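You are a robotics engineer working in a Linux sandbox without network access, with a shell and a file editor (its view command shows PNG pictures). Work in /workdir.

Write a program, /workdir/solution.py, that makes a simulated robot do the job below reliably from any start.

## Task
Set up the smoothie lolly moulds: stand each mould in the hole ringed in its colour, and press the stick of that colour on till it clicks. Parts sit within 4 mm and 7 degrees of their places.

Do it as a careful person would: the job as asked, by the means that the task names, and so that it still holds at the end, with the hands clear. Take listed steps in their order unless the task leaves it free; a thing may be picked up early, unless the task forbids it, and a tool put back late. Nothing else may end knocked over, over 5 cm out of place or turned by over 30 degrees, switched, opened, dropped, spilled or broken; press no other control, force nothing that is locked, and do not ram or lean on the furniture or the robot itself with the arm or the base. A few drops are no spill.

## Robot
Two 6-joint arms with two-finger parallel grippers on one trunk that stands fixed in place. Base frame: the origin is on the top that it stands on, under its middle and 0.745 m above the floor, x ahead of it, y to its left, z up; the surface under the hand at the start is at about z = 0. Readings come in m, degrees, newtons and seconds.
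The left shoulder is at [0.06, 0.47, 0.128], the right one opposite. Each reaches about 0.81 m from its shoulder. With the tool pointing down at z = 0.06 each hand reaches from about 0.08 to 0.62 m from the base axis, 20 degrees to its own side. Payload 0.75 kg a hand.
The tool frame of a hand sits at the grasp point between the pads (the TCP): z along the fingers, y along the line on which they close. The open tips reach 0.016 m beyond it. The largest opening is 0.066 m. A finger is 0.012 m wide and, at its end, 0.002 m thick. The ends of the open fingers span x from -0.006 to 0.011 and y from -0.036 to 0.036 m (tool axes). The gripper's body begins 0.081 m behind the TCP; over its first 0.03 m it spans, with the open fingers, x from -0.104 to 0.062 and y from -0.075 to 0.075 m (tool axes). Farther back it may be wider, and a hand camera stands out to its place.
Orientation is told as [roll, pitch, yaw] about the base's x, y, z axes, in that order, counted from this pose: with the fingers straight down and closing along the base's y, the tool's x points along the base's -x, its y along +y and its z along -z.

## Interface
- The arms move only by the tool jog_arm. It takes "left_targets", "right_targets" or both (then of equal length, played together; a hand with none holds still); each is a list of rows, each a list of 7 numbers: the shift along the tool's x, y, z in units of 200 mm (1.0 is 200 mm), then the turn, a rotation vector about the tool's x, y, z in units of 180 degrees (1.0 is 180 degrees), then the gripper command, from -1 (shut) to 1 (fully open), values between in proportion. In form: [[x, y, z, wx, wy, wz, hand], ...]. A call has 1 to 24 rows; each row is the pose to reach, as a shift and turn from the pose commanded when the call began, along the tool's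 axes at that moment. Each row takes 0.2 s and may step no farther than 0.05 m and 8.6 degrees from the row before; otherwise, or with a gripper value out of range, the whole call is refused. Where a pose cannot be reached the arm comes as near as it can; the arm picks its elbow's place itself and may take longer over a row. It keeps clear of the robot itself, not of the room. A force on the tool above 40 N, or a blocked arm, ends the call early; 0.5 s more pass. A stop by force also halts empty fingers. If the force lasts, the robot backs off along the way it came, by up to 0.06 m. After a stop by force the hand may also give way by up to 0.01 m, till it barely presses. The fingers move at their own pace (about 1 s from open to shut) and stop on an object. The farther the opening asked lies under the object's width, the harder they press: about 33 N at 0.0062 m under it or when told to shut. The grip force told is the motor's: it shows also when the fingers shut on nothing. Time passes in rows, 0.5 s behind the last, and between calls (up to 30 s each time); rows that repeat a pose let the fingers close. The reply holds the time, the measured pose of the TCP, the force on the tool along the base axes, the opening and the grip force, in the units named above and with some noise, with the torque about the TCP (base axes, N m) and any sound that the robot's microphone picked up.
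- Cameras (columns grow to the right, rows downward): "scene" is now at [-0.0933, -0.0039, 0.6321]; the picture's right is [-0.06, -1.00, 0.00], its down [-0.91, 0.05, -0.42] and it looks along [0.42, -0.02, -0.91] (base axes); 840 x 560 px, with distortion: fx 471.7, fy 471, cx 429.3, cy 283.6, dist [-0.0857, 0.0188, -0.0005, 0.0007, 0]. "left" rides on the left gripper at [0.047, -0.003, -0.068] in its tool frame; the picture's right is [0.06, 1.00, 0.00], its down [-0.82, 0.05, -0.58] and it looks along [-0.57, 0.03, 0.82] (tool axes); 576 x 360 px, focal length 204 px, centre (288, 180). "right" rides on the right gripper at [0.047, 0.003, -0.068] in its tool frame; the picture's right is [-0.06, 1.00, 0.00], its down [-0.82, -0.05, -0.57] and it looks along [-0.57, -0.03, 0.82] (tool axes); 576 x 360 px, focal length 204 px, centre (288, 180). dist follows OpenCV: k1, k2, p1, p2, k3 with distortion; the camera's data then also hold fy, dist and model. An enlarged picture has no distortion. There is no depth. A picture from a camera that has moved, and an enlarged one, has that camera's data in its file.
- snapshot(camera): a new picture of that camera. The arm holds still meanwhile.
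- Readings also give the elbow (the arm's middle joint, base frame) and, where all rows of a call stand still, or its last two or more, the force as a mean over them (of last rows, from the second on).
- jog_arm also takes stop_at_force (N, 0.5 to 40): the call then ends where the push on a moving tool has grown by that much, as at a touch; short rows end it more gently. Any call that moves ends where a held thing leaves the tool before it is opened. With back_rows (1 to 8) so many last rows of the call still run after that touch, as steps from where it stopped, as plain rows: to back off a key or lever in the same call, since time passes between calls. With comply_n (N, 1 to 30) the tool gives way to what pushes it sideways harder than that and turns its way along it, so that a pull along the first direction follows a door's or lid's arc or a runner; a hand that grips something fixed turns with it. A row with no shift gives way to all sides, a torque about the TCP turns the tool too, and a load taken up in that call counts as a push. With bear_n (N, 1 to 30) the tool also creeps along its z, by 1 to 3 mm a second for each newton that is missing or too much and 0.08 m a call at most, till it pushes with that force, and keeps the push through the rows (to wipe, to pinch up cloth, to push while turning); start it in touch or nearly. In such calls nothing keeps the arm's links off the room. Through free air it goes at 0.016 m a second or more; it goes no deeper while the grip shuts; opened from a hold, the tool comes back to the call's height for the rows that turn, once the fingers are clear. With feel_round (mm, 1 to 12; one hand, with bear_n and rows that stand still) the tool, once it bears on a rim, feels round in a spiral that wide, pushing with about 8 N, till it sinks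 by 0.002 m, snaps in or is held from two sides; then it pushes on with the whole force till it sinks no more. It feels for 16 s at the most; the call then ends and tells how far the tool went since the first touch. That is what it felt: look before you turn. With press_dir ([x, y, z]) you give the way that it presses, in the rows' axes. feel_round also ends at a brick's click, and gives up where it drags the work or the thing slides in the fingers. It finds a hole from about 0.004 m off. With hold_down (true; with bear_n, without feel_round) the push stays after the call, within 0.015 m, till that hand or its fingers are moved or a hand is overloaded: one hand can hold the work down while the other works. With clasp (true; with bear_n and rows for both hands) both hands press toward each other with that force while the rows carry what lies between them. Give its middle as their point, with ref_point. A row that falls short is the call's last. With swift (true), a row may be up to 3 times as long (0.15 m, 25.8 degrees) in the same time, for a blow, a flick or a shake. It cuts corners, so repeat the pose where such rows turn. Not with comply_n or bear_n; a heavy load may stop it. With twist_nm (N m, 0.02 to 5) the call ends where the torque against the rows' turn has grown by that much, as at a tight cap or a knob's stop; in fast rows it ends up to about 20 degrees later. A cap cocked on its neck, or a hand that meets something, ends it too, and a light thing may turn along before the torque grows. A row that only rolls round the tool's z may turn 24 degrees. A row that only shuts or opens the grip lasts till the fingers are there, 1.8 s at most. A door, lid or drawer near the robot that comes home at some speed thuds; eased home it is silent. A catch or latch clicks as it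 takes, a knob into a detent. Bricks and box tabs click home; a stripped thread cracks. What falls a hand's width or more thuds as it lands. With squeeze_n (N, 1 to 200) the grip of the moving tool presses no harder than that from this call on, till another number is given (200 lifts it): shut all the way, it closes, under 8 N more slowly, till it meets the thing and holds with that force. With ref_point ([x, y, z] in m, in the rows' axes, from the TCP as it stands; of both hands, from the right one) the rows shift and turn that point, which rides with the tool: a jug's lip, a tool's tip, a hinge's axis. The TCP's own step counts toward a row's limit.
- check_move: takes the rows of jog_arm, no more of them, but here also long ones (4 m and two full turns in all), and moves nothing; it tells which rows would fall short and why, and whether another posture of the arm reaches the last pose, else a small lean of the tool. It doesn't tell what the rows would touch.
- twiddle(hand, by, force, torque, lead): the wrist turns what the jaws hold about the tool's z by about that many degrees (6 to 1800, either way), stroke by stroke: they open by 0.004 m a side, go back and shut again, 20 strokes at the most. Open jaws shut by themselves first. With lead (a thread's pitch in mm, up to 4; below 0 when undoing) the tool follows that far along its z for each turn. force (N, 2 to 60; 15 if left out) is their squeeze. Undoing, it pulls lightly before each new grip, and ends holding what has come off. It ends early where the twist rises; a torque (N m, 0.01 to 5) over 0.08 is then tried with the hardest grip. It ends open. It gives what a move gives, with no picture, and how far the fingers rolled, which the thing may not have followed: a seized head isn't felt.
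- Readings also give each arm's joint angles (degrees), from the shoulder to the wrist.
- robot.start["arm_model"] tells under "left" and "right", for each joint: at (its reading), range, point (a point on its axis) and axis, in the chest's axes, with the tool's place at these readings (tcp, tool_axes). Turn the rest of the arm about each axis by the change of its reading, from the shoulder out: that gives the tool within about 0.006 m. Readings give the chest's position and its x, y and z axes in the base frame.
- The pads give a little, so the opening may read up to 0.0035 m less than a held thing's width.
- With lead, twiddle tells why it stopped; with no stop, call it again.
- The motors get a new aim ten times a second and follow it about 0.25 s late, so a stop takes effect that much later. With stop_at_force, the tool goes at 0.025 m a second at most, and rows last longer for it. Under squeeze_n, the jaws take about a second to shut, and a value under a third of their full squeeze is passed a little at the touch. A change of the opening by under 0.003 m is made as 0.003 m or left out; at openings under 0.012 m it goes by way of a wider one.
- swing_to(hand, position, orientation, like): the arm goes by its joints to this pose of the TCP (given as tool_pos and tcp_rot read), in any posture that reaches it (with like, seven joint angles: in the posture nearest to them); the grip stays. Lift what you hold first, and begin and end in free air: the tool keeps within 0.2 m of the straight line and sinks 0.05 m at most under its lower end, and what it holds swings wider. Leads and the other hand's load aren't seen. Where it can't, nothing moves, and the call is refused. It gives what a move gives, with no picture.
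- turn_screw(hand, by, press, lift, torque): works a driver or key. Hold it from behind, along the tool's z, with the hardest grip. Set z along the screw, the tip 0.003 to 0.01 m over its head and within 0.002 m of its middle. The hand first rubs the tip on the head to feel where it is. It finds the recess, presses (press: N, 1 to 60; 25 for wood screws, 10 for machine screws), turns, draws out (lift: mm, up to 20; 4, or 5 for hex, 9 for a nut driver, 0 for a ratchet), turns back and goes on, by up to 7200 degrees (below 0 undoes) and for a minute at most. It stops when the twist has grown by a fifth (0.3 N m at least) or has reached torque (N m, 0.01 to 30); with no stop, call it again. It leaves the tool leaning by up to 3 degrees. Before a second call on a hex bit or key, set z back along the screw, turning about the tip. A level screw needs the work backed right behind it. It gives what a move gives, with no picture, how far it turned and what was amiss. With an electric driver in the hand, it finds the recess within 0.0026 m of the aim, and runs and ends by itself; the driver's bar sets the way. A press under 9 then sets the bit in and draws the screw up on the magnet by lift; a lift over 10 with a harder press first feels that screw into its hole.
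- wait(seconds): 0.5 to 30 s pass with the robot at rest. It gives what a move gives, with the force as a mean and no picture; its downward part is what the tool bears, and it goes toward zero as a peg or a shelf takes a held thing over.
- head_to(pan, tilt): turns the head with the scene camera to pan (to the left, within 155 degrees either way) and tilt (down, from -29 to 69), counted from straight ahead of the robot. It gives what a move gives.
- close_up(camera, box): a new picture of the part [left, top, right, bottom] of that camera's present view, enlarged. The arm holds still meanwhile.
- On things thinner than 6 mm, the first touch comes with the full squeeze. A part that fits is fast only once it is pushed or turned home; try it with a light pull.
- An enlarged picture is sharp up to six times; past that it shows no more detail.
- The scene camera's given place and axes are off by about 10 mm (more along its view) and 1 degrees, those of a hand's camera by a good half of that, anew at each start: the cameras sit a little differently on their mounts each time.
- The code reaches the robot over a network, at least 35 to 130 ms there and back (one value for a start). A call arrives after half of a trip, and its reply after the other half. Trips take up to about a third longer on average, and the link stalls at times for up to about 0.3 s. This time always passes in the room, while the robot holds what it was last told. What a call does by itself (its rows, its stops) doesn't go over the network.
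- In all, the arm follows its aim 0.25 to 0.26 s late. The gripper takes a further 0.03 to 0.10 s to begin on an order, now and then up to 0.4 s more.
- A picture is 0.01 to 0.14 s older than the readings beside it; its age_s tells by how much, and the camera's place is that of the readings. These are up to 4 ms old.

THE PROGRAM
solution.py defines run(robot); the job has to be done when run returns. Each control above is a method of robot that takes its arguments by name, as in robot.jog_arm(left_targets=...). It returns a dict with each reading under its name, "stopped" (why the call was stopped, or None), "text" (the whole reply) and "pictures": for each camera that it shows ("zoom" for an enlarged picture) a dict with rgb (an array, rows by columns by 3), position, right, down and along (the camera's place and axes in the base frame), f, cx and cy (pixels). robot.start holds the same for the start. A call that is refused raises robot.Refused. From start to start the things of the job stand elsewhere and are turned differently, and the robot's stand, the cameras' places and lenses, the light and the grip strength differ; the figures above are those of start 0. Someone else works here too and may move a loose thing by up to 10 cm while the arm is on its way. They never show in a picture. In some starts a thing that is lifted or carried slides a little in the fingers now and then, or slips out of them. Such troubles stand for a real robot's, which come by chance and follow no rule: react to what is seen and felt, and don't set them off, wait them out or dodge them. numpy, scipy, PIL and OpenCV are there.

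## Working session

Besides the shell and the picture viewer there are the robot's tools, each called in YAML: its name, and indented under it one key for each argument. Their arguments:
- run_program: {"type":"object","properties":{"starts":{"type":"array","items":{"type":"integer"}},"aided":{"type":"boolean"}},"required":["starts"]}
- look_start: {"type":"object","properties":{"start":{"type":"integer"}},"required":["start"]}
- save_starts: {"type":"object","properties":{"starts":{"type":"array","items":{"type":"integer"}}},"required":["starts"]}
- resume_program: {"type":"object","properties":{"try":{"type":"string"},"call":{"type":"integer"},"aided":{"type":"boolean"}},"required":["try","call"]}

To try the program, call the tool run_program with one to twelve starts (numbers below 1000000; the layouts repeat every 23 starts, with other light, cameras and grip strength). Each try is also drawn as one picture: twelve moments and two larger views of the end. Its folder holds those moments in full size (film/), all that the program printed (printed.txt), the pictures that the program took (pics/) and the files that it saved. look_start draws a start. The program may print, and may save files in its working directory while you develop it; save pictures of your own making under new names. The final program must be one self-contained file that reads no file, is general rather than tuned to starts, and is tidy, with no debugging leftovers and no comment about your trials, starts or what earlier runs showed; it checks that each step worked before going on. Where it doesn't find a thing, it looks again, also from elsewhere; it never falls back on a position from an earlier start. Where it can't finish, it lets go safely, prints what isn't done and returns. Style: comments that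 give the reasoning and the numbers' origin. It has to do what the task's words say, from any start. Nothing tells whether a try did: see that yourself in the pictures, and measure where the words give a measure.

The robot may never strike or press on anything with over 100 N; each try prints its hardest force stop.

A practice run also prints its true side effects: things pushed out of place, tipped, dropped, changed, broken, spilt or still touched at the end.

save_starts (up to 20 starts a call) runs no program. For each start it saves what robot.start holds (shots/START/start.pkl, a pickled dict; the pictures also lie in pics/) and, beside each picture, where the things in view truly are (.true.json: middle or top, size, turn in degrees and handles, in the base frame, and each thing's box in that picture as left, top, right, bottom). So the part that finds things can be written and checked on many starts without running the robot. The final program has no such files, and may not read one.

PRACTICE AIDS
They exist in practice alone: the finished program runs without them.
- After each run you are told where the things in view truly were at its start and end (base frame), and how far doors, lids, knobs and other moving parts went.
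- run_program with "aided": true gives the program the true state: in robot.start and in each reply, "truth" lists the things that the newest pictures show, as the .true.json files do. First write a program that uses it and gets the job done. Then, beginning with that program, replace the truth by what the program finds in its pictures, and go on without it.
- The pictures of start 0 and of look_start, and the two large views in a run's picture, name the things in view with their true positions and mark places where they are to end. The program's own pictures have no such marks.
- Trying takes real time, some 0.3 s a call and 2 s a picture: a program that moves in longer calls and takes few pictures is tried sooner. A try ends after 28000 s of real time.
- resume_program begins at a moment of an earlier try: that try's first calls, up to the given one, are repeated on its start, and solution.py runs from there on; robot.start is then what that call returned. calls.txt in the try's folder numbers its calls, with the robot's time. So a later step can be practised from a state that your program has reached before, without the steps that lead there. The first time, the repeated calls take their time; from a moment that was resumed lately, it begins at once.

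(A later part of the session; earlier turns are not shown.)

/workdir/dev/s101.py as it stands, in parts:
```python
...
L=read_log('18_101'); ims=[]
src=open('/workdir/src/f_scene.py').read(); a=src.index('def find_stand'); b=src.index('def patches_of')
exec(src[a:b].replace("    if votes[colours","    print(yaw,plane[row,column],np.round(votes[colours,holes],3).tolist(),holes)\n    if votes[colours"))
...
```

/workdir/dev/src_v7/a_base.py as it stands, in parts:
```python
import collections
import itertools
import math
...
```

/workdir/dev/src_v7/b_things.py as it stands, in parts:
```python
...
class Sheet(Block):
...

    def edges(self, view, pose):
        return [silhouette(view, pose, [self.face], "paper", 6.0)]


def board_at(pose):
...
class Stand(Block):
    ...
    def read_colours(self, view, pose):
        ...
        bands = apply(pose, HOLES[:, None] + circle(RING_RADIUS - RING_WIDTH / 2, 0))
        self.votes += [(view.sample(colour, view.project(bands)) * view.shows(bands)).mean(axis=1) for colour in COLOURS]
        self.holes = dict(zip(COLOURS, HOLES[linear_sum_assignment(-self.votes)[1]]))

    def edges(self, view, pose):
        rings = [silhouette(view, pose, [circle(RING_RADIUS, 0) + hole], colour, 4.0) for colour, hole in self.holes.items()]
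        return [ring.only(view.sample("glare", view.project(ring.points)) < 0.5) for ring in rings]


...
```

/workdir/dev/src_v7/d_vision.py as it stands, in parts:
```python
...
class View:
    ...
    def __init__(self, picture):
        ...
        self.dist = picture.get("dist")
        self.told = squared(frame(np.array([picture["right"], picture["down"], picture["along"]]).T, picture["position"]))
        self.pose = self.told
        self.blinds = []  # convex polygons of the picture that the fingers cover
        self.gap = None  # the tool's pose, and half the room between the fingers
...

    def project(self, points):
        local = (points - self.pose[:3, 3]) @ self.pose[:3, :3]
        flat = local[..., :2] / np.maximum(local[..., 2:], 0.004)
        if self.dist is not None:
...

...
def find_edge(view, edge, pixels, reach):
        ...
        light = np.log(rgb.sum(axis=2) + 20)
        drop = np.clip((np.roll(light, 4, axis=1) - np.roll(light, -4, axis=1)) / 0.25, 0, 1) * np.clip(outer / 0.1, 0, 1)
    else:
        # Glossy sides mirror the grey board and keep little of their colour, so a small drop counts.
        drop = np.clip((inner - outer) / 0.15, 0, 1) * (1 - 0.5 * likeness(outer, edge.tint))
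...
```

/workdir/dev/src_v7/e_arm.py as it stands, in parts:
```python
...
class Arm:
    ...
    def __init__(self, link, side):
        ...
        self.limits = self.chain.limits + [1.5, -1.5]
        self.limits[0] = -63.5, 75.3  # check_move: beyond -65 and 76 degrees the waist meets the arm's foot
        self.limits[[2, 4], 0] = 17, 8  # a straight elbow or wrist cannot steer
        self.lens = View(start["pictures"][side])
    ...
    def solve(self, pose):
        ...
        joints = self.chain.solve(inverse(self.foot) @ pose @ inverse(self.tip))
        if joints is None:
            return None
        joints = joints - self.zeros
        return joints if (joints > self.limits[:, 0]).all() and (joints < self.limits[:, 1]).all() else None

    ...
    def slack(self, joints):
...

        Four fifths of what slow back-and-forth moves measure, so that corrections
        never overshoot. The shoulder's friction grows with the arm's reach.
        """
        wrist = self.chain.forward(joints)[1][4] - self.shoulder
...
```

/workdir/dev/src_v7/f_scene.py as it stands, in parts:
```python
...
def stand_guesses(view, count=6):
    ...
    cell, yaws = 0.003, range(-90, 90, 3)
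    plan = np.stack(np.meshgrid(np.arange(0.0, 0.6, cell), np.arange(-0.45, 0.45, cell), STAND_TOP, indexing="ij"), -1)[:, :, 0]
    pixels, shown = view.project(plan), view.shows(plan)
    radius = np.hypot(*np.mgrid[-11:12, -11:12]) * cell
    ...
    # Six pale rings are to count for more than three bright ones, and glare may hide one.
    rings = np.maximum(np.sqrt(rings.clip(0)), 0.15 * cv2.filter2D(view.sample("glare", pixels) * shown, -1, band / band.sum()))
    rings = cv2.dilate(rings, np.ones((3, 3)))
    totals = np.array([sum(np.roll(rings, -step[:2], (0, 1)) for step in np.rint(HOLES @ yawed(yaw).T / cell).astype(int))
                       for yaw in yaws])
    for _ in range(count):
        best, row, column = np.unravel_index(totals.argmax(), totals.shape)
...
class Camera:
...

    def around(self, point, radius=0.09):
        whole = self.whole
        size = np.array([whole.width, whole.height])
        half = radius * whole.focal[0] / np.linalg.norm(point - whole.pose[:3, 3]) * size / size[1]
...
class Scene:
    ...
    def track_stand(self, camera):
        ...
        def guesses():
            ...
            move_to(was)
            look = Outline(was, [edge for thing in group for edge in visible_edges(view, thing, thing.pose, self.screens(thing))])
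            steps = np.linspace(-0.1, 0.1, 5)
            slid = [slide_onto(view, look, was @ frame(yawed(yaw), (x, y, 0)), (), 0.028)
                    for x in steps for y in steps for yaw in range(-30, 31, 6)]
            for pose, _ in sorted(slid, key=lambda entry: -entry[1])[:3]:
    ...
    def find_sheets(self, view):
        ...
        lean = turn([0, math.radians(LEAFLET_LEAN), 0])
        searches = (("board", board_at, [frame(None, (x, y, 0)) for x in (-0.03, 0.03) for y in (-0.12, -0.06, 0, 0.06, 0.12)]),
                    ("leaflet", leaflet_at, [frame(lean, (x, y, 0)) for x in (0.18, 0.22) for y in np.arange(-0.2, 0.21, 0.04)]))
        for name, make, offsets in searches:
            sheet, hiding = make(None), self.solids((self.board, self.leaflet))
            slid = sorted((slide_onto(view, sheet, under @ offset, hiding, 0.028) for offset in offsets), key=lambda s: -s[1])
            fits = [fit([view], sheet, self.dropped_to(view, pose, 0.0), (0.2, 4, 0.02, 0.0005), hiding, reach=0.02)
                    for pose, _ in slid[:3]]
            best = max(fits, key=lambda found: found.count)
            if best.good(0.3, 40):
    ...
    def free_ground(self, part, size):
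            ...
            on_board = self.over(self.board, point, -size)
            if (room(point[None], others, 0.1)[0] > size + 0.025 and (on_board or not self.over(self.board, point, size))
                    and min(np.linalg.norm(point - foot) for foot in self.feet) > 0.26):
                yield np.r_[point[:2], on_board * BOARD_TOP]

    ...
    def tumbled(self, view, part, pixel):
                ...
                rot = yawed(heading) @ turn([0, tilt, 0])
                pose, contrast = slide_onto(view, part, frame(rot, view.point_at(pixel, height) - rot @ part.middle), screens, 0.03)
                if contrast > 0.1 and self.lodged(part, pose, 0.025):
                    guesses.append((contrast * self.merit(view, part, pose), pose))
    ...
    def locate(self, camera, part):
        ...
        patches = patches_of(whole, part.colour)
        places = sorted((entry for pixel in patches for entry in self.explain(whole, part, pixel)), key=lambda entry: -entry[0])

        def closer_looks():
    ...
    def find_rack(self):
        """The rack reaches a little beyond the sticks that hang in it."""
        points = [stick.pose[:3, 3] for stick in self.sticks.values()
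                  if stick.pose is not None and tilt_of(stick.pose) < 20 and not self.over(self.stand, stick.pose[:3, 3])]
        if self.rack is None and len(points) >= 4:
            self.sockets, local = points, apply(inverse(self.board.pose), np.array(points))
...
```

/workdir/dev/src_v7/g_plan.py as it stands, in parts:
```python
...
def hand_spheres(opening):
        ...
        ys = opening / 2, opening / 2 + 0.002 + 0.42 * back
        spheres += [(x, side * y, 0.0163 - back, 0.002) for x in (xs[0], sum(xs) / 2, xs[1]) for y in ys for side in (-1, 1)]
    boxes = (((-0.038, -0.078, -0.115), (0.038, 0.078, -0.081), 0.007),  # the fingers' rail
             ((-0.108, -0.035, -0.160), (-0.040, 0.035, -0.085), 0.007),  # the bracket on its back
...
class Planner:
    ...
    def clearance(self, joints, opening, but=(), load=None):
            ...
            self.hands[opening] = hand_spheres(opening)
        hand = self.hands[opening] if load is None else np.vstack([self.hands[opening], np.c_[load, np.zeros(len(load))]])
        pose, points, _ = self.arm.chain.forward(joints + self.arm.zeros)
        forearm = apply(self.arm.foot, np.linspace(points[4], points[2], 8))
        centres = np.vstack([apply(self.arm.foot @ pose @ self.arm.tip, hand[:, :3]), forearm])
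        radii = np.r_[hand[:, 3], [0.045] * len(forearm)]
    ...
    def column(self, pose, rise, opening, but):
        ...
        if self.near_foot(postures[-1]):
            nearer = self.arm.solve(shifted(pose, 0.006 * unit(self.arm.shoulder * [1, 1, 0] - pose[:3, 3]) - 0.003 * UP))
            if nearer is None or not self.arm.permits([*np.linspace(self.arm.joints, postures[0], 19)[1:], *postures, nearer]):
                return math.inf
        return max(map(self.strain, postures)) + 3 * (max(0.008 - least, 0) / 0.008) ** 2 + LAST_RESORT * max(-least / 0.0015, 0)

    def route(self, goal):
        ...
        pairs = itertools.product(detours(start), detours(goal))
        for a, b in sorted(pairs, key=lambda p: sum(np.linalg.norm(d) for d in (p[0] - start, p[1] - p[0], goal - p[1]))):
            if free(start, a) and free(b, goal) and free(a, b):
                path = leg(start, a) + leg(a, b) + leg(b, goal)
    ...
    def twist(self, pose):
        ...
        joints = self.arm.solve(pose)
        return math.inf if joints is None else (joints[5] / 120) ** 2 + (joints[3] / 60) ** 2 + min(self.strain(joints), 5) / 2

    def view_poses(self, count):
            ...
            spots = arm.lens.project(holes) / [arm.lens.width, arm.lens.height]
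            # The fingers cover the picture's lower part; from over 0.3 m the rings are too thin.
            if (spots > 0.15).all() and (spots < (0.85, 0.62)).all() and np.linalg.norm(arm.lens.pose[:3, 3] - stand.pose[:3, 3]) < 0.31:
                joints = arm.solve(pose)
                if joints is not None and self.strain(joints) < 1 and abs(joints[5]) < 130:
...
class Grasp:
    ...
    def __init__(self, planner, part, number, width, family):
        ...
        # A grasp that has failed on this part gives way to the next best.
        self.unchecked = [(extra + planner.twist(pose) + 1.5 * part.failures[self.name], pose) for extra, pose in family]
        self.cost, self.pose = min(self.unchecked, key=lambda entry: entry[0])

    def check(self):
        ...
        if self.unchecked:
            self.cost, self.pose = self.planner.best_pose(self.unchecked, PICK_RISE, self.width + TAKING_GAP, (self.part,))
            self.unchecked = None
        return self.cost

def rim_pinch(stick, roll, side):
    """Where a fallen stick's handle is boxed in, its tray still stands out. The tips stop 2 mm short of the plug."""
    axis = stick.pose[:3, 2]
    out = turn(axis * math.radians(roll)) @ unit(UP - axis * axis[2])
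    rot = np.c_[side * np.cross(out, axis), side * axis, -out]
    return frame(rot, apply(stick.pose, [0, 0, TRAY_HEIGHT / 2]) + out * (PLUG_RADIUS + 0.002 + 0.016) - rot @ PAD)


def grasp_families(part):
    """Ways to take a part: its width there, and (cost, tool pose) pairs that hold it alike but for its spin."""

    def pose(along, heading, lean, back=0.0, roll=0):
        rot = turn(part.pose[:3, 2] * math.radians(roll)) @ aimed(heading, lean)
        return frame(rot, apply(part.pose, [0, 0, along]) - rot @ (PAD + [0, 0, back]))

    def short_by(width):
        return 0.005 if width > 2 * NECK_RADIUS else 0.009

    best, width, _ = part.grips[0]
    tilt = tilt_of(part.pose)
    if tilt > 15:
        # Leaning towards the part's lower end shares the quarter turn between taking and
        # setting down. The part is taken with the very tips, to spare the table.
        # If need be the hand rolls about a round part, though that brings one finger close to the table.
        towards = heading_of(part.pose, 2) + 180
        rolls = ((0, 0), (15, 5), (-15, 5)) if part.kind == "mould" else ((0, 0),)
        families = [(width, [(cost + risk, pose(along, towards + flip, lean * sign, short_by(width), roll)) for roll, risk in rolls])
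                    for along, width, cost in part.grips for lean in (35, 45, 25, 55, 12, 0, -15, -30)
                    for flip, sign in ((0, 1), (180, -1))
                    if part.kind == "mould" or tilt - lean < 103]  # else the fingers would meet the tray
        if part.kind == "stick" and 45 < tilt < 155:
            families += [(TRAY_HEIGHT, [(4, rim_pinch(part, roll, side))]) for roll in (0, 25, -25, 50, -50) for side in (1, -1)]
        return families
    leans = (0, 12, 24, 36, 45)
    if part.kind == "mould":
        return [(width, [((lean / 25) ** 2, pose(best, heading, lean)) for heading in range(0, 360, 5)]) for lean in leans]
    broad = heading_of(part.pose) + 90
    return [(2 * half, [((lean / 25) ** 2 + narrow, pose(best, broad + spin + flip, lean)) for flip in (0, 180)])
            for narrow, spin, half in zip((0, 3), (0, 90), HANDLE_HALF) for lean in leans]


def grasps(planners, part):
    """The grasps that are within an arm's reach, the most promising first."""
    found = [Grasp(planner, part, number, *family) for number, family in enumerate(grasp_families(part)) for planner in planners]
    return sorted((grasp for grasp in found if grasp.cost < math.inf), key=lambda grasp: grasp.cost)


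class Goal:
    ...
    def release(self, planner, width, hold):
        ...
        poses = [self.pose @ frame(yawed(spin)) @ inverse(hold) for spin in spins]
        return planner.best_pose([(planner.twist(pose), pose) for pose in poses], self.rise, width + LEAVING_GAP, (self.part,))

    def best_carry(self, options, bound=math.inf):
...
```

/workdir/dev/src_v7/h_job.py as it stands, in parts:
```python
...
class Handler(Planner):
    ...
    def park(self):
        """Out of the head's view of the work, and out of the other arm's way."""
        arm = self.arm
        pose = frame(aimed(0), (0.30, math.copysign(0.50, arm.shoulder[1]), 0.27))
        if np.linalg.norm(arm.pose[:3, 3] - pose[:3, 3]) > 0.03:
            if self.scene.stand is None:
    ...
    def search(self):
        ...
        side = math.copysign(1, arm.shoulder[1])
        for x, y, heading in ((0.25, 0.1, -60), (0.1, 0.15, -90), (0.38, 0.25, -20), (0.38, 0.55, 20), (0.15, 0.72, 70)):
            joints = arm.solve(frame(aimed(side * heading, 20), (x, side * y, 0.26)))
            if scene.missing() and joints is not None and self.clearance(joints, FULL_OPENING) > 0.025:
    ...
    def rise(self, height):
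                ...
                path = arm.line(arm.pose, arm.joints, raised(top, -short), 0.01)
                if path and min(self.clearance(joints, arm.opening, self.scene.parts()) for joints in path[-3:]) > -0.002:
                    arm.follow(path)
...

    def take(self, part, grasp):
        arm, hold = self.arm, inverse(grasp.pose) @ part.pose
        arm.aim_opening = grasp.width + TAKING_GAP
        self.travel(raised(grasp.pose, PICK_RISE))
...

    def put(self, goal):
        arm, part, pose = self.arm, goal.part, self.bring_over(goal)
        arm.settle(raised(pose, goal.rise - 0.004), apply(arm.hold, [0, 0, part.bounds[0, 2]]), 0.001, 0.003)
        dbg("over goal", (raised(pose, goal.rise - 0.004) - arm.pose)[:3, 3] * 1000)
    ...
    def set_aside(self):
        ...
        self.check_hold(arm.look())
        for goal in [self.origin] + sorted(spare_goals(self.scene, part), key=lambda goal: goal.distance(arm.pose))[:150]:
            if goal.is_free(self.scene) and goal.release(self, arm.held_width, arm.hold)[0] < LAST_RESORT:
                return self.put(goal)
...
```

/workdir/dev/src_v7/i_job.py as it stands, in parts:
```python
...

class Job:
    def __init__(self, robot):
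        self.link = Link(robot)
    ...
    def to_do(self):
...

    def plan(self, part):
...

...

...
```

```bash
cd /workdir; python3 - <<'EOF'
import sys; sys.path.insert(0,'dev')
from ed import sub
sub('a_base.py','import collections\n','''"""Sets up the smoothie lolly moulds: each mould into the hole ringed in its colour, then its stick on till it clicks.

There is no depth picture, and neither the cameras' places nor the arms' readings are as exact as the task's 4 mm. So:

1. The head's camera finds the stand. Its six rings, level and on a known grid, fix the frame that all poses are in.
2. Moulds and sticks, standing or lying, are found by fitting their known outlines to enlarged pictures.
3. Each hand looks at the rings from several postures, which shows how far its arm's readings are off.
4. Each part is taken by the arm and the grasp that have the most room. Before it goes in, part and goal are measured
   in one picture from the hand. A stick is pressed, ever harder, till the microphone hears it snap.
5. A step whose check fails frees the hands and starts a new round with a fresh look. The last round checks the work.

Lengths are in metres, angles in degrees and forces in newtons, unless said otherwise.
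"""

import collections
''')
sub('b_things.py','''        self.votes += [(view.sample(colour, view.project(bands)) * view.shows(bands)).mean(axis=1) for colour in COLOURS]
''','''        pixels, shown = view.project(bands), view.shows(bands)
        self.votes += [(view.sample(colour, pixels) * shown).mean(axis=1) for colour in COLOURS]
''')
sub('b_things.py','''        rings = [silhouette(view, pose, [circle(RING_RADIUS, 0) + hole], colour, 4.0) for colour, hole in self.holes.items()]
''','''        rings = [silhouette(view, pose, [circle(RING_RADIUS, 0) + hole], colour, 4.0)
                 for colour, hole in self.holes.items()]
''')
sub('b_things.py','''    def edges(self, view, pose):
        edges = [silhouette(view, pose, self.pieces, self.colour, glossy=True)]
''','''    def edges(self, view, pose):
        """Its outline and, if the camera can see into it, the edges of its mouth and its floor."""
        edges = [silhouette(view, pose, self.pieces, self.colour, glossy=True)]
''')
sub('d_vision.py','''        self.told = squared(frame(np.array([picture["right"], picture["down"], picture["along"]]).T, picture["position"]))
        self.pose = self.told
''','''        axes = np.array([picture["right"], picture["down"], picture["along"]]).T
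        self.pose = self.told = squared(frame(axes, picture["position"]))
''')
sub('d_vision.py','''        drop = np.clip((np.roll(light, 4, axis=1) - np.roll(light, -4, axis=1)) / 0.25, 0, 1) * np.clip(outer / 0.1, 0, 1)
''','''        drop = np.clip((np.roll(light, 4, axis=1) - np.roll(light, -4, axis=1)) / 0.25, 0, 1)
        drop *= np.clip(outer / 0.1, 0, 1)
''')
sub('d_vision.py','''    def project(self, points):
''','''    def project(self, points):
        """The pixels of points in the base frame, with OpenCV's model of distortion."""
''')
sub('f_scene.py','''    plan = np.stack(np.meshgrid(np.arange(0.0, 0.6, cell), np.arange(-0.45, 0.45, cell), STAND_TOP, indexing="ij"), -1)[:, :, 0]
''','''    xs, ys = np.arange(0.0, 0.6, cell), np.arange(-0.45, 0.45, cell)  # where both arms reach
    plan = np.stack(np.meshgrid(xs, ys, STAND_TOP, indexing="ij"), -1)[:, :, 0]
''')
sub('f_scene.py','''    rings = np.maximum(np.sqrt(rings.clip(0)), 0.15 * cv2.filter2D(view.sample("glare", pixels) * shown, -1, band / band.sum()))
    rings = cv2.dilate(rings, np.ones((3, 3)))
    totals = np.array([sum(np.roll(rings, -step[:2], (0, 1)) for step in np.rint(HOLES @ yawed(yaw).T / cell).astype(int))
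                       for yaw in yaws])
''','''    glare = cv2.filter2D(view.sample("glare", pixels) * shown, -1, band / band.sum())
    rings = cv2.dilate(np.maximum(np.sqrt(rings.clip(0)), 0.15 * glare), np.ones((3, 3)))
    grids = [np.rint(HOLES @ yawed(yaw).T / cell).astype(int) for yaw in yaws]
    totals = np.array([sum(np.roll(rings, -step[:2], (0, 1)) for step in grid) for grid in grids])
''')
sub('f_scene.py','''            look = Outline(was, [edge for thing in group for edge in visible_edges(view, thing, thing.pose, self.screens(thing))])
            steps = np.linspace(-0.1, 0.1, 5)
''','''            look = Outline(was, [edge for thing in group
                                 for edge in visible_edges(view, thing, thing.pose, self.screens(thing))])
            steps = np.linspace(-0.1, 0.1, 5)  # someone may move a loose thing by 10 cm
''')
sub('f_scene.py','''        searches = (("board", board_at, [frame(None, (x, y, 0)) for x in (-0.03, 0.03) for y in (-0.12, -0.06, 0, 0.06, 0.12)]),
                    ("leaflet", leaflet_at, [frame(lean, (x, y, 0)) for x in (0.18, 0.22) for y in np.arange(-0.2, 0.21, 0.04)]))
        for name, make, offsets in searches:
''','''        beneath = [frame(None, (x, y, 0)) for x in (-0.03, 0.03) for y in (-0.12, -0.06, 0, 0.06, 0.12)]
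        behind = [frame(lean, (x, y, 0)) for x in (0.18, 0.22) for y in np.arange(-0.2, 0.21, 0.04)]
        for name, make, offsets in (("board", board_at, beneath), ("leaflet", leaflet_at, behind)):
''')
sub('f_scene.py','''            slid = sorted((slide_onto(view, sheet, under @ offset, hiding, 0.028) for offset in offsets), key=lambda s: -s[1])
''','''            slid = [slide_onto(view, sheet, under @ offset, hiding, 0.028) for offset in offsets]
''')
sub('f_scene.py','''                    for pose, _ in slid[:3]]
''','''                    for pose, _ in sorted(slid, key=lambda entry: -entry[1])[:3]]
''')
sub('f_scene.py','''            if (room(point[None], others, 0.1)[0] > size + 0.025 and (on_board or not self.over(self.board, point, size))
                    and min(np.linalg.norm(point - foot) for foot in self.feet) > 0.26):
''','''            level = on_board or not self.over(self.board, point, size)
            roomy = room(point[None], others, 0.1)[0] > size + 0.025  # the extra is for the open fingers
            # Nearer to its foot an arm is folded too tight to lean its hand.
            if level and roomy and min(np.linalg.norm(point - foot) for foot in self.feet) > 0.26:
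''')
sub('f_scene.py','''                pose, contrast = slide_onto(view, part, frame(rot, view.point_at(pixel, height) - rot @ part.middle), screens, 0.03)
''','''                pose = frame(rot, view.point_at(pixel, height) - rot @ part.middle)
                pose, contrast = slide_onto(view, part, pose, screens, 0.03)
''')
sub('f_scene.py','''        places = sorted((entry for pixel in patches for entry in self.explain(whole, part, pixel)), key=lambda entry: -entry[0])
''','''        places = [entry for pixel in patches for entry in self.explain(whole, part, pixel)]
        places.sort(key=lambda entry: -entry[0])
''')
sub('f_scene.py','''        points = [stick.pose[:3, 3] for stick in self.sticks.values()
                  if stick.pose is not None and tilt_of(stick.pose) < 20 and not self.over(self.stand, stick.pose[:3, 3])]
''','''        poses = [stick.pose for stick in self.sticks.values() if stick.pose is not None]
        points = [pose[:3, 3] for pose in poses if tilt_of(pose) < 20 and not self.over(self.stand, pose[:3, 3])]
''')
sub('f_scene.py','''    def around(self, point, radius=0.09):
''','''    def around(self, point, radius=0.09):
        """An enlarged picture of what is within the radius of a point."""
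''')
sub('g_plan.py','''        spheres += [(x, side * y, 0.0163 - back, 0.002) for x in (xs[0], sum(xs) / 2, xs[1]) for y in ys for side in (-1, 1)]
''','''        spheres += [(x, side * y, 0.0163 - back, 0.002) for x in np.linspace(*xs, 3) for y in ys for side in (-1, 1)]
''')
sub('g_plan.py','''        hand = self.hands[opening] if load is None else np.vstack([self.hands[opening], np.c_[load, np.zeros(len(load))]])
''','''        hand = self.hands[opening]
        if load is not None:
            hand = np.vstack([hand, np.c_[load, np.zeros(len(load))]])
''')
sub('g_plan.py','''            nearer = self.arm.solve(shifted(pose, 0.006 * unit(self.arm.shoulder * [1, 1, 0] - pose[:3, 3]) - 0.003 * UP))
            if nearer is None or not self.arm.permits([*np.linspace(self.arm.joints, postures[0], 19)[1:], *postures, nearer]):
                return math.inf
        return max(map(self.strain, postures)) + 3 * (max(0.008 - least, 0) / 0.008) ** 2 + LAST_RESORT * max(-least / 0.0015, 0)
''','''            # A close look may still shift the pose by some millimetres towards the foot.
            inward = unit(self.arm.shoulder * [1, 1, 0] - pose[:3, 3])
            nearer = self.arm.solve(shifted(pose, 0.006 * inward - 0.003 * UP))
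            approach = np.linspace(self.arm.joints, postures[0], 19)[1:]
            if nearer is None or not self.arm.permits([*approach, *postures, nearer]):
                return math.inf
        # 8 mm of room is ample for a calibrated arm; 1.5 mm too little uses up most of the spheres' own margin.
        tightness = 3 * (max(0.008 - least, 0) / 0.008) ** 2 + LAST_RESORT * max(-least / 0.0015, 0)
        return max(map(self.strain, postures)) + tightness
''')
sub('g_plan.py','''        for a, b in sorted(pairs, key=lambda p: sum(np.linalg.norm(d) for d in (p[0] - start, p[1] - p[0], goal - p[1]))):
''','''        for a, b in sorted(pairs, key=lambda pair: np.linalg.norm(np.diff([start, *pair, goal], axis=0), axis=1).sum()):
''')
sub('g_plan.py','''        return math.inf if joints is None else (joints[5] / 120) ** 2 + (joints[3] / 60) ** 2 + min(self.strain(joints), 5) / 2
''','''        if joints is None:
            return math.inf
        return (joints[5] / 120) ** 2 + (joints[3] / 60) ** 2 + min(self.strain(joints), 5) / 2
''')
sub('g_plan.py','''            # The fingers cover the picture's lower part; from over 0.3 m the rings are too thin.
            if (spots > 0.15).all() and (spots < (0.85, 0.62)).all() and np.linalg.norm(arm.lens.pose[:3, 3] - stand.pose[:3, 3]) < 0.31:
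''','''            distance = np.linalg.norm(arm.lens.pose[:3, 3] - stand.pose[:3, 3])
            # The fingers cover the picture's lower part; from over 0.3 m the rings are too thin.
            if (spots > 0.15).all() and (spots < (0.85, 0.62)).all() and distance < 0.31:
''')
sub('g_plan.py','''        self.unchecked = [(extra + planner.twist(pose) + 1.5 * part.failures[self.name], pose) for extra, pose in family]
''','''        penalty = 1.5 * part.failures[self.name]
        self.unchecked = [(extra + planner.twist(pose) + penalty, pose) for extra, pose in family]
''')
sub('g_plan.py','''            self.cost, self.pose = self.planner.best_pose(self.unchecked, PICK_RISE, self.width + TAKING_GAP, (self.part,))
''','''            opening = self.width + TAKING_GAP
            self.cost, self.pose = self.planner.best_pose(self.unchecked, PICK_RISE, opening, (self.part,))
''')
sub('g_plan.py','''    found = [Grasp(planner, part, number, *family) for number, family in enumerate(grasp_families(part)) for planner in planners]
''','''    found = [Grasp(planner, part, number, *family)
             for number, family in enumerate(grasp_families(part)) for planner in planners]
''')
sub('g_plan.py','''        return planner.best_pose([(planner.twist(pose), pose) for pose in poses], self.rise, width + LEAVING_GAP, (self.part,))
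''','''        options = [(planner.twist(pose), pose) for pose in poses]
        return planner.best_pose(options, self.rise, width + LEAVING_GAP, (self.part,))
''')
s=open('src/g_plan.py').read()
a=s.index('def rim_pinch'); b=s.index('def grasps(')
s=s[:a]+'''def rim_pinch(stick, roll, side):
    """Where a fallen stick's handle is boxed in, its tray still stands out. The tips stop 2 mm short of the plug."""
    axis = stick.pose[:3, 2]
    out = turn(axis * math.radians(roll)) @ unit(UP - axis * axis[2])
    rot = np.c_[side * np.cross(out, axis), side * axis, -out]
    return frame(rot, apply(stick.pose, [0, 0, TRAY_HEIGHT / 2]) + out * (PLUG_RADIUS + 0.002 + 0.016) - rot @ PAD)


def grip_pose(part, along, rot, back=0.0):
    """The tool's pose that has the pads on a place along the part's axis, or that far back from it."""
    return frame(rot, apply(part.pose, [0, 0, along]) - rot @ (PAD + [0, 0, back]))


def lying_families(part):
    """Leaning towards the part's lower end shares the quarter turn between taking it and setting it down."""
    families, tilt, towards = [], tilt_of(part.pose), heading_of(part.pose, 2) + 180
    # If need be the hand rolls about a round part, though that brings one finger close to the table.
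    rolls = ((0, 0), (15, 5), (-15, 5)) if part.kind == "mould" else ((0, 0),)
    for (along, width, cost), lean in itertools.product(part.grips, (35, 45, 25, 55, 12, 0, -15, -30)):
        if part.kind == "mould" or tilt - lean < 103:  # else the fingers would meet the tray
            back = 0.005 if width > 2 * NECK_RADIUS else 0.009  # the very tips hold it, to spare the table
            for rot in (aimed(towards, lean), aimed(towards + 180, -lean)):
                rolled = [(risk, turn(part.pose[:3, 2] * math.radians(roll)) @ rot) for roll, risk in rolls]
                families.append((width, [(cost + risk, grip_pose(part, along, rot, back)) for risk, rot in rolled]))
    if part.kind == "stick" and 45 < tilt < 155:
        families += [(TRAY_HEIGHT, [(4, rim_pinch(part, roll, side))])
                     for roll in (0, 25, -25, 50, -50) for side in (1, -1)]
    return families


def grasp_families(part):
    """Ways to take a part: its width there, and (cost, tool pose) pairs that hold it alike but for its spin."""
    if tilt_of(part.pose) > 15:
        return lying_families(part)
    along, width, _ = part.grips[0]
    if part.kind == "mould":
        sides = [(width, 0, range(0, 360, 5))]
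    else:
        # A handle's broad faces give the firmer hold.
        broad = heading_of(part.pose) + 90
        sides = [(2 * HANDLE_HALF[0], 0, (broad, broad + 180)), (2 * HANDLE_HALF[1], 3, (broad + 90, broad + 270))]
    # The hand leans only where the arm's reach or a neighbour asks for it.
    return [(width, [(cost + (lean / 25) ** 2, grip_pose(part, along, aimed(heading, lean))) for heading in headings])
            for width, cost, headings in sides for lean in (0, 12, 24, 36, 45)]


'''+s[b:]
open('src/g_plan.py','w').write(s)
sub('h_job.py','''        for x, y, heading in ((0.25, 0.1, -60), (0.1, 0.15, -90), (0.38, 0.25, -20), (0.38, 0.55, 20), (0.15, 0.72, 70)):
''','''        # An arc round the left arm's foot, mirrored for the right one.
        arc = (0.25, 0.1, -60), (0.1, 0.15, -90), (0.38, 0.25, -20), (0.38, 0.55, 20), (0.15, 0.72, 70)
        for x, y, heading in arc:
''')
sub('h_job.py','''        arm = self.arm
        top = raised(arm.pose, height)
''','''        arm, parts = self.arm, self.scene.parts()
        top = raised(arm.pose, height)
''')
sub('h_job.py','self.clearance(joints, arm.opening, self.scene.parts()) for','self.clearance(joints, arm.opening, parts) for')
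sub('h_job.py','''        for goal in [self.origin] + sorted(spare_goals(self.scene, part), key=lambda goal: goal.distance(arm.pose))[:150]:
''','''        spots = sorted(spare_goals(self.scene, part), key=lambda goal: goal.distance(arm.pose))
        for goal in [self.origin] + spots[:150]:
''')
sub('h_job.py','''    def take(self, part, grasp):
''','''    def take(self, part, grasp):
        """Looks twice on the way down, grips, and checks the opening and then the hold."""
''')
sub('h_job.py','''    def put(self, goal):
''','''    def put(self, goal):
        """Sets the held part on its goal, lets go, and checks from above that it has stayed there."""
''')
sub('i_job.py','''            yield from sorted(parts, key=lambda part: (COLOURS.index(part.colour) // 3, side * seat(scene, part).pose[1, 3]))
''','''            parts.sort(key=lambda part: (COLOURS.index(part.colour) // 3, side * seat(scene, part).pose[1, 3]))
            yield from parts
''')
sub('i_job.py','''    print("Not done: " + ", ".join(left) if left else "All six moulds stand in their holes, with their sticks clicked on.")
''','''    print("Not done: " + ", ".join(left) if left else "All six moulds stand in their holes, their sticks clicked on.")
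''')
sub('i_job.py','''class Job:
''','''# A fit to a picture that shows nothing ends in one of the latter two.
TROUBLES = (Setback, ValueError, cv2.error)


class Job:
    """Decides which part comes next and which arm takes it."""

''')
sub('i_job.py','''            except (Setback, ValueError) as setback:  # a fit to a picture that shows nothing ends in the latter
''','''            except TROUBLES as setback:
''')
sub('i_job.py','''    except (Setback, ValueError) as setback:
''','''    except TROUBLES as setback:
''')
sub('i_job.py','''                    except Setback as setback:
''','''                    except TROUBLES as setback:
''')
sub('i_job.py','''    def clear_hands(self):
''','''    def clear_hands(self):
        """Puts down whatever is held, as gently as can be, and takes both hands out of the head's view."""
''')
sub('i_job.py','''def run(robot):
''','''def run(robot):
    """Does the job, and prints what is not done."""
''')
EOF
for f in src/*.py; do awk -v f=$f 'length>120 && !/dbg\(/{print f":"FNR": "$0}' $f; done
cat > /tmp/cmp.py <<'EOF'
import sys,glob,pickle; import numpy as np
def ld(d):
    g={}
    for f in sorted(glob.glob(d+'/*.py')): exec(compile(open(f).read(),f,'exec'),g)
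    return g
A,B=ld('/workdir/dev/src_v7'),ld('/workdir/src'); rng=np.random.default_rng(0)
for i in range(60):
    P=A['frame'](A['yawed'](rng.uniform(0,360))@A['turn']([0,np.radians(rng.choice([0,3,30,70,85,109,170])),0]),rng.uniform(0,.3,3))
    for k in ('Mould','Stick'):
        fa,fb=A['grasp_families'](A[k]('red',P)),B['grasp_families'](B[k]('red',P))
        assert len(fa)==len(fb)
        for (w,f),(v,g) in zip(fa,fb):
            assert w==v and len(f)==len(g)
            for (c,p),(d,q) in zip(f,g): assert abs(c-d)<1e-9 and np.allclose(p,q)
assert np.allclose(A['hand_spheres'](.04),B['hand_spheres'](.04)); print('same')
EOF
python3 /tmp/cmp.py; python3 dev/build.py final; cat src/i_job.py | sed -n 1,40p
```

```text
same
2100 lines


# --------------------------------------------------------------------------
# The job.
# --------------------------------------------------------------------------

# A fit to a picture that shows nothing ends in one of the latter two.
TROUBLES = (Setback, ValueError, cv2.error)


class Job:
    """Decides which part comes next and which arm takes it."""

    def __init__(self, robot):
        self.link = Link(robot)
        arms = [Arm(self.link, side) for side in ("left", "right")]
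        self.scene = Scene(self.link, arms)
        self.handlers = [Handler(arm, self.scene) for arm in arms]
        self.head = robot.start["head pan, tilt"]
        self.carries = collections.Counter()
        self.searches = 0

    def in_place(self, mould):
        """A little within the task's 4 mm and 7 degrees, measured at the mouth, where a lean shows most."""
        if mould.pose is None:
            return False
        return np.linalg.norm((mould.pose - seat(self.scene, mould).pose)[:3, 3]) < 0.004 and tilt_of(mould.pose) < 6

    def to_do(self):
        """Moulds before sticks and the back row first, as on the leaflet; in a row, the far end first.

        So a hand that has to lean never reaches over what it has already set down.
        """
        scene = self.scene
        for parts in ([mould for mould in scene.moulds.values() if not self.in_place(mould)],
                      [stick for stick in scene.sticks.values() if self.in_place(scene.moulds[stick.colour])]):
            parts = [part for part in parts if part.pose is not None and self.carries[part] < 8]
            side = np.sign(sum(part.pose[1, 3] - scene.stand.pose[1, 3] for part in parts))
            parts.sort(key=lambda part: (COLOURS.index(part.colour) // 3, side * seat(scene, part).pose[1, 3]))
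            yield from parts
```

```bash
cd /workdir; python3 - <<'EOF'
import sys; sys.path.insert(0,'dev')
from ed import sub
sub('i_job.py','"""A little within the task\'s 4 mm and 7 degrees, measured at the mouth, where a lean shows most."""','"""The task\'s 4 mm at the mouth, where a lean shows most, and its 7 degrees less one for the fit\'s doubt."""')
sub('i_job.py','''            parts = [part for part in parts if part.pose is not None and self.carries[part] < 8]
''','''            parts = [part for part in parts if part.pose is not None and self.carries[part] < MOST_CARRIES]
''')
sub('i_job.py','''        for _ in range(20):
''','''        for _ in range(MOST_ROUNDS):
''')
sub('i_job.py','''self.searches < 3:''','''self.searches < MOST_SEARCHES:''')
sub('i_job.py','''TROUBLES = (Setback, ValueError, cv2.error)
''','''TROUBLES = (Setback, ValueError, cv2.error)
# The job needs two rounds, and a part one or two carries; the rest is for setbacks, without going on for ever.
MOST_ROUNDS, MOST_CARRIES, MOST_SEARCHES = 20, 8, 3
''')
sub('e_arm.py','''        self.limits[0] = -63.5, 75.3  # check_move: beyond -65 and 76 degrees the waist meets the arm's foot
''','''        self.limits[0] = -63.5, 75.3  # beyond -65 and 76 degrees the robot's guard keeps the arm off its own foot
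''')
sub('e_arm.py','''        Four fifths of what slow back-and-forth moves measure, so that corrections
        never overshoot. The shoulder's friction grows with the arm's reach.
''','''        Four fifths of the dead band that shows when a joint is moved slowly to and fro, so that
        corrections never overshoot. The shoulder's friction grows with the arm's reach.
''')
EOF
python3 dev/build.py final; grep -nE '#|"""' solution.py | grep -v -- '-----' | sed 's/^\([0-9]*\): */\1 /' | sed -n '1,400p' | cut -c1-150 | grep -iE 'start|trial|run|try|tried|earlier|seen|test|layout' ; grep -nE 'open\(|dbg|pickle|truth|print\(' solution.py; awk 'length>120' solution.py | wc -l
```

```text
2102 lines
257 # Seen along its axis, only the dark floor within tells how it leans.
327 """Edges as they were seen from one side, to be sought nearby as one piece."""
362 # The arm's geometry, from robot.start["arm_model"].
400 """The joints for a pose, elbow up and wrist bent down as at the start; None if out of reach.
1151 # Unseen, it is taken to fill all the room that was searched for it.
1311 """Forgets a part's pose if it is seen not to be there, or if it is hidden and a hand has missed it there."""
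1888 # More force is tried only on a plug that is in the mouth.
2031:                        print(setback)
2085:                print(setback)
2099:        print(setback)
2101:    print("Not done: " + ", ".join(left) if left else "All six moulds stand in their holes, their sticks clicked on.")
0
```

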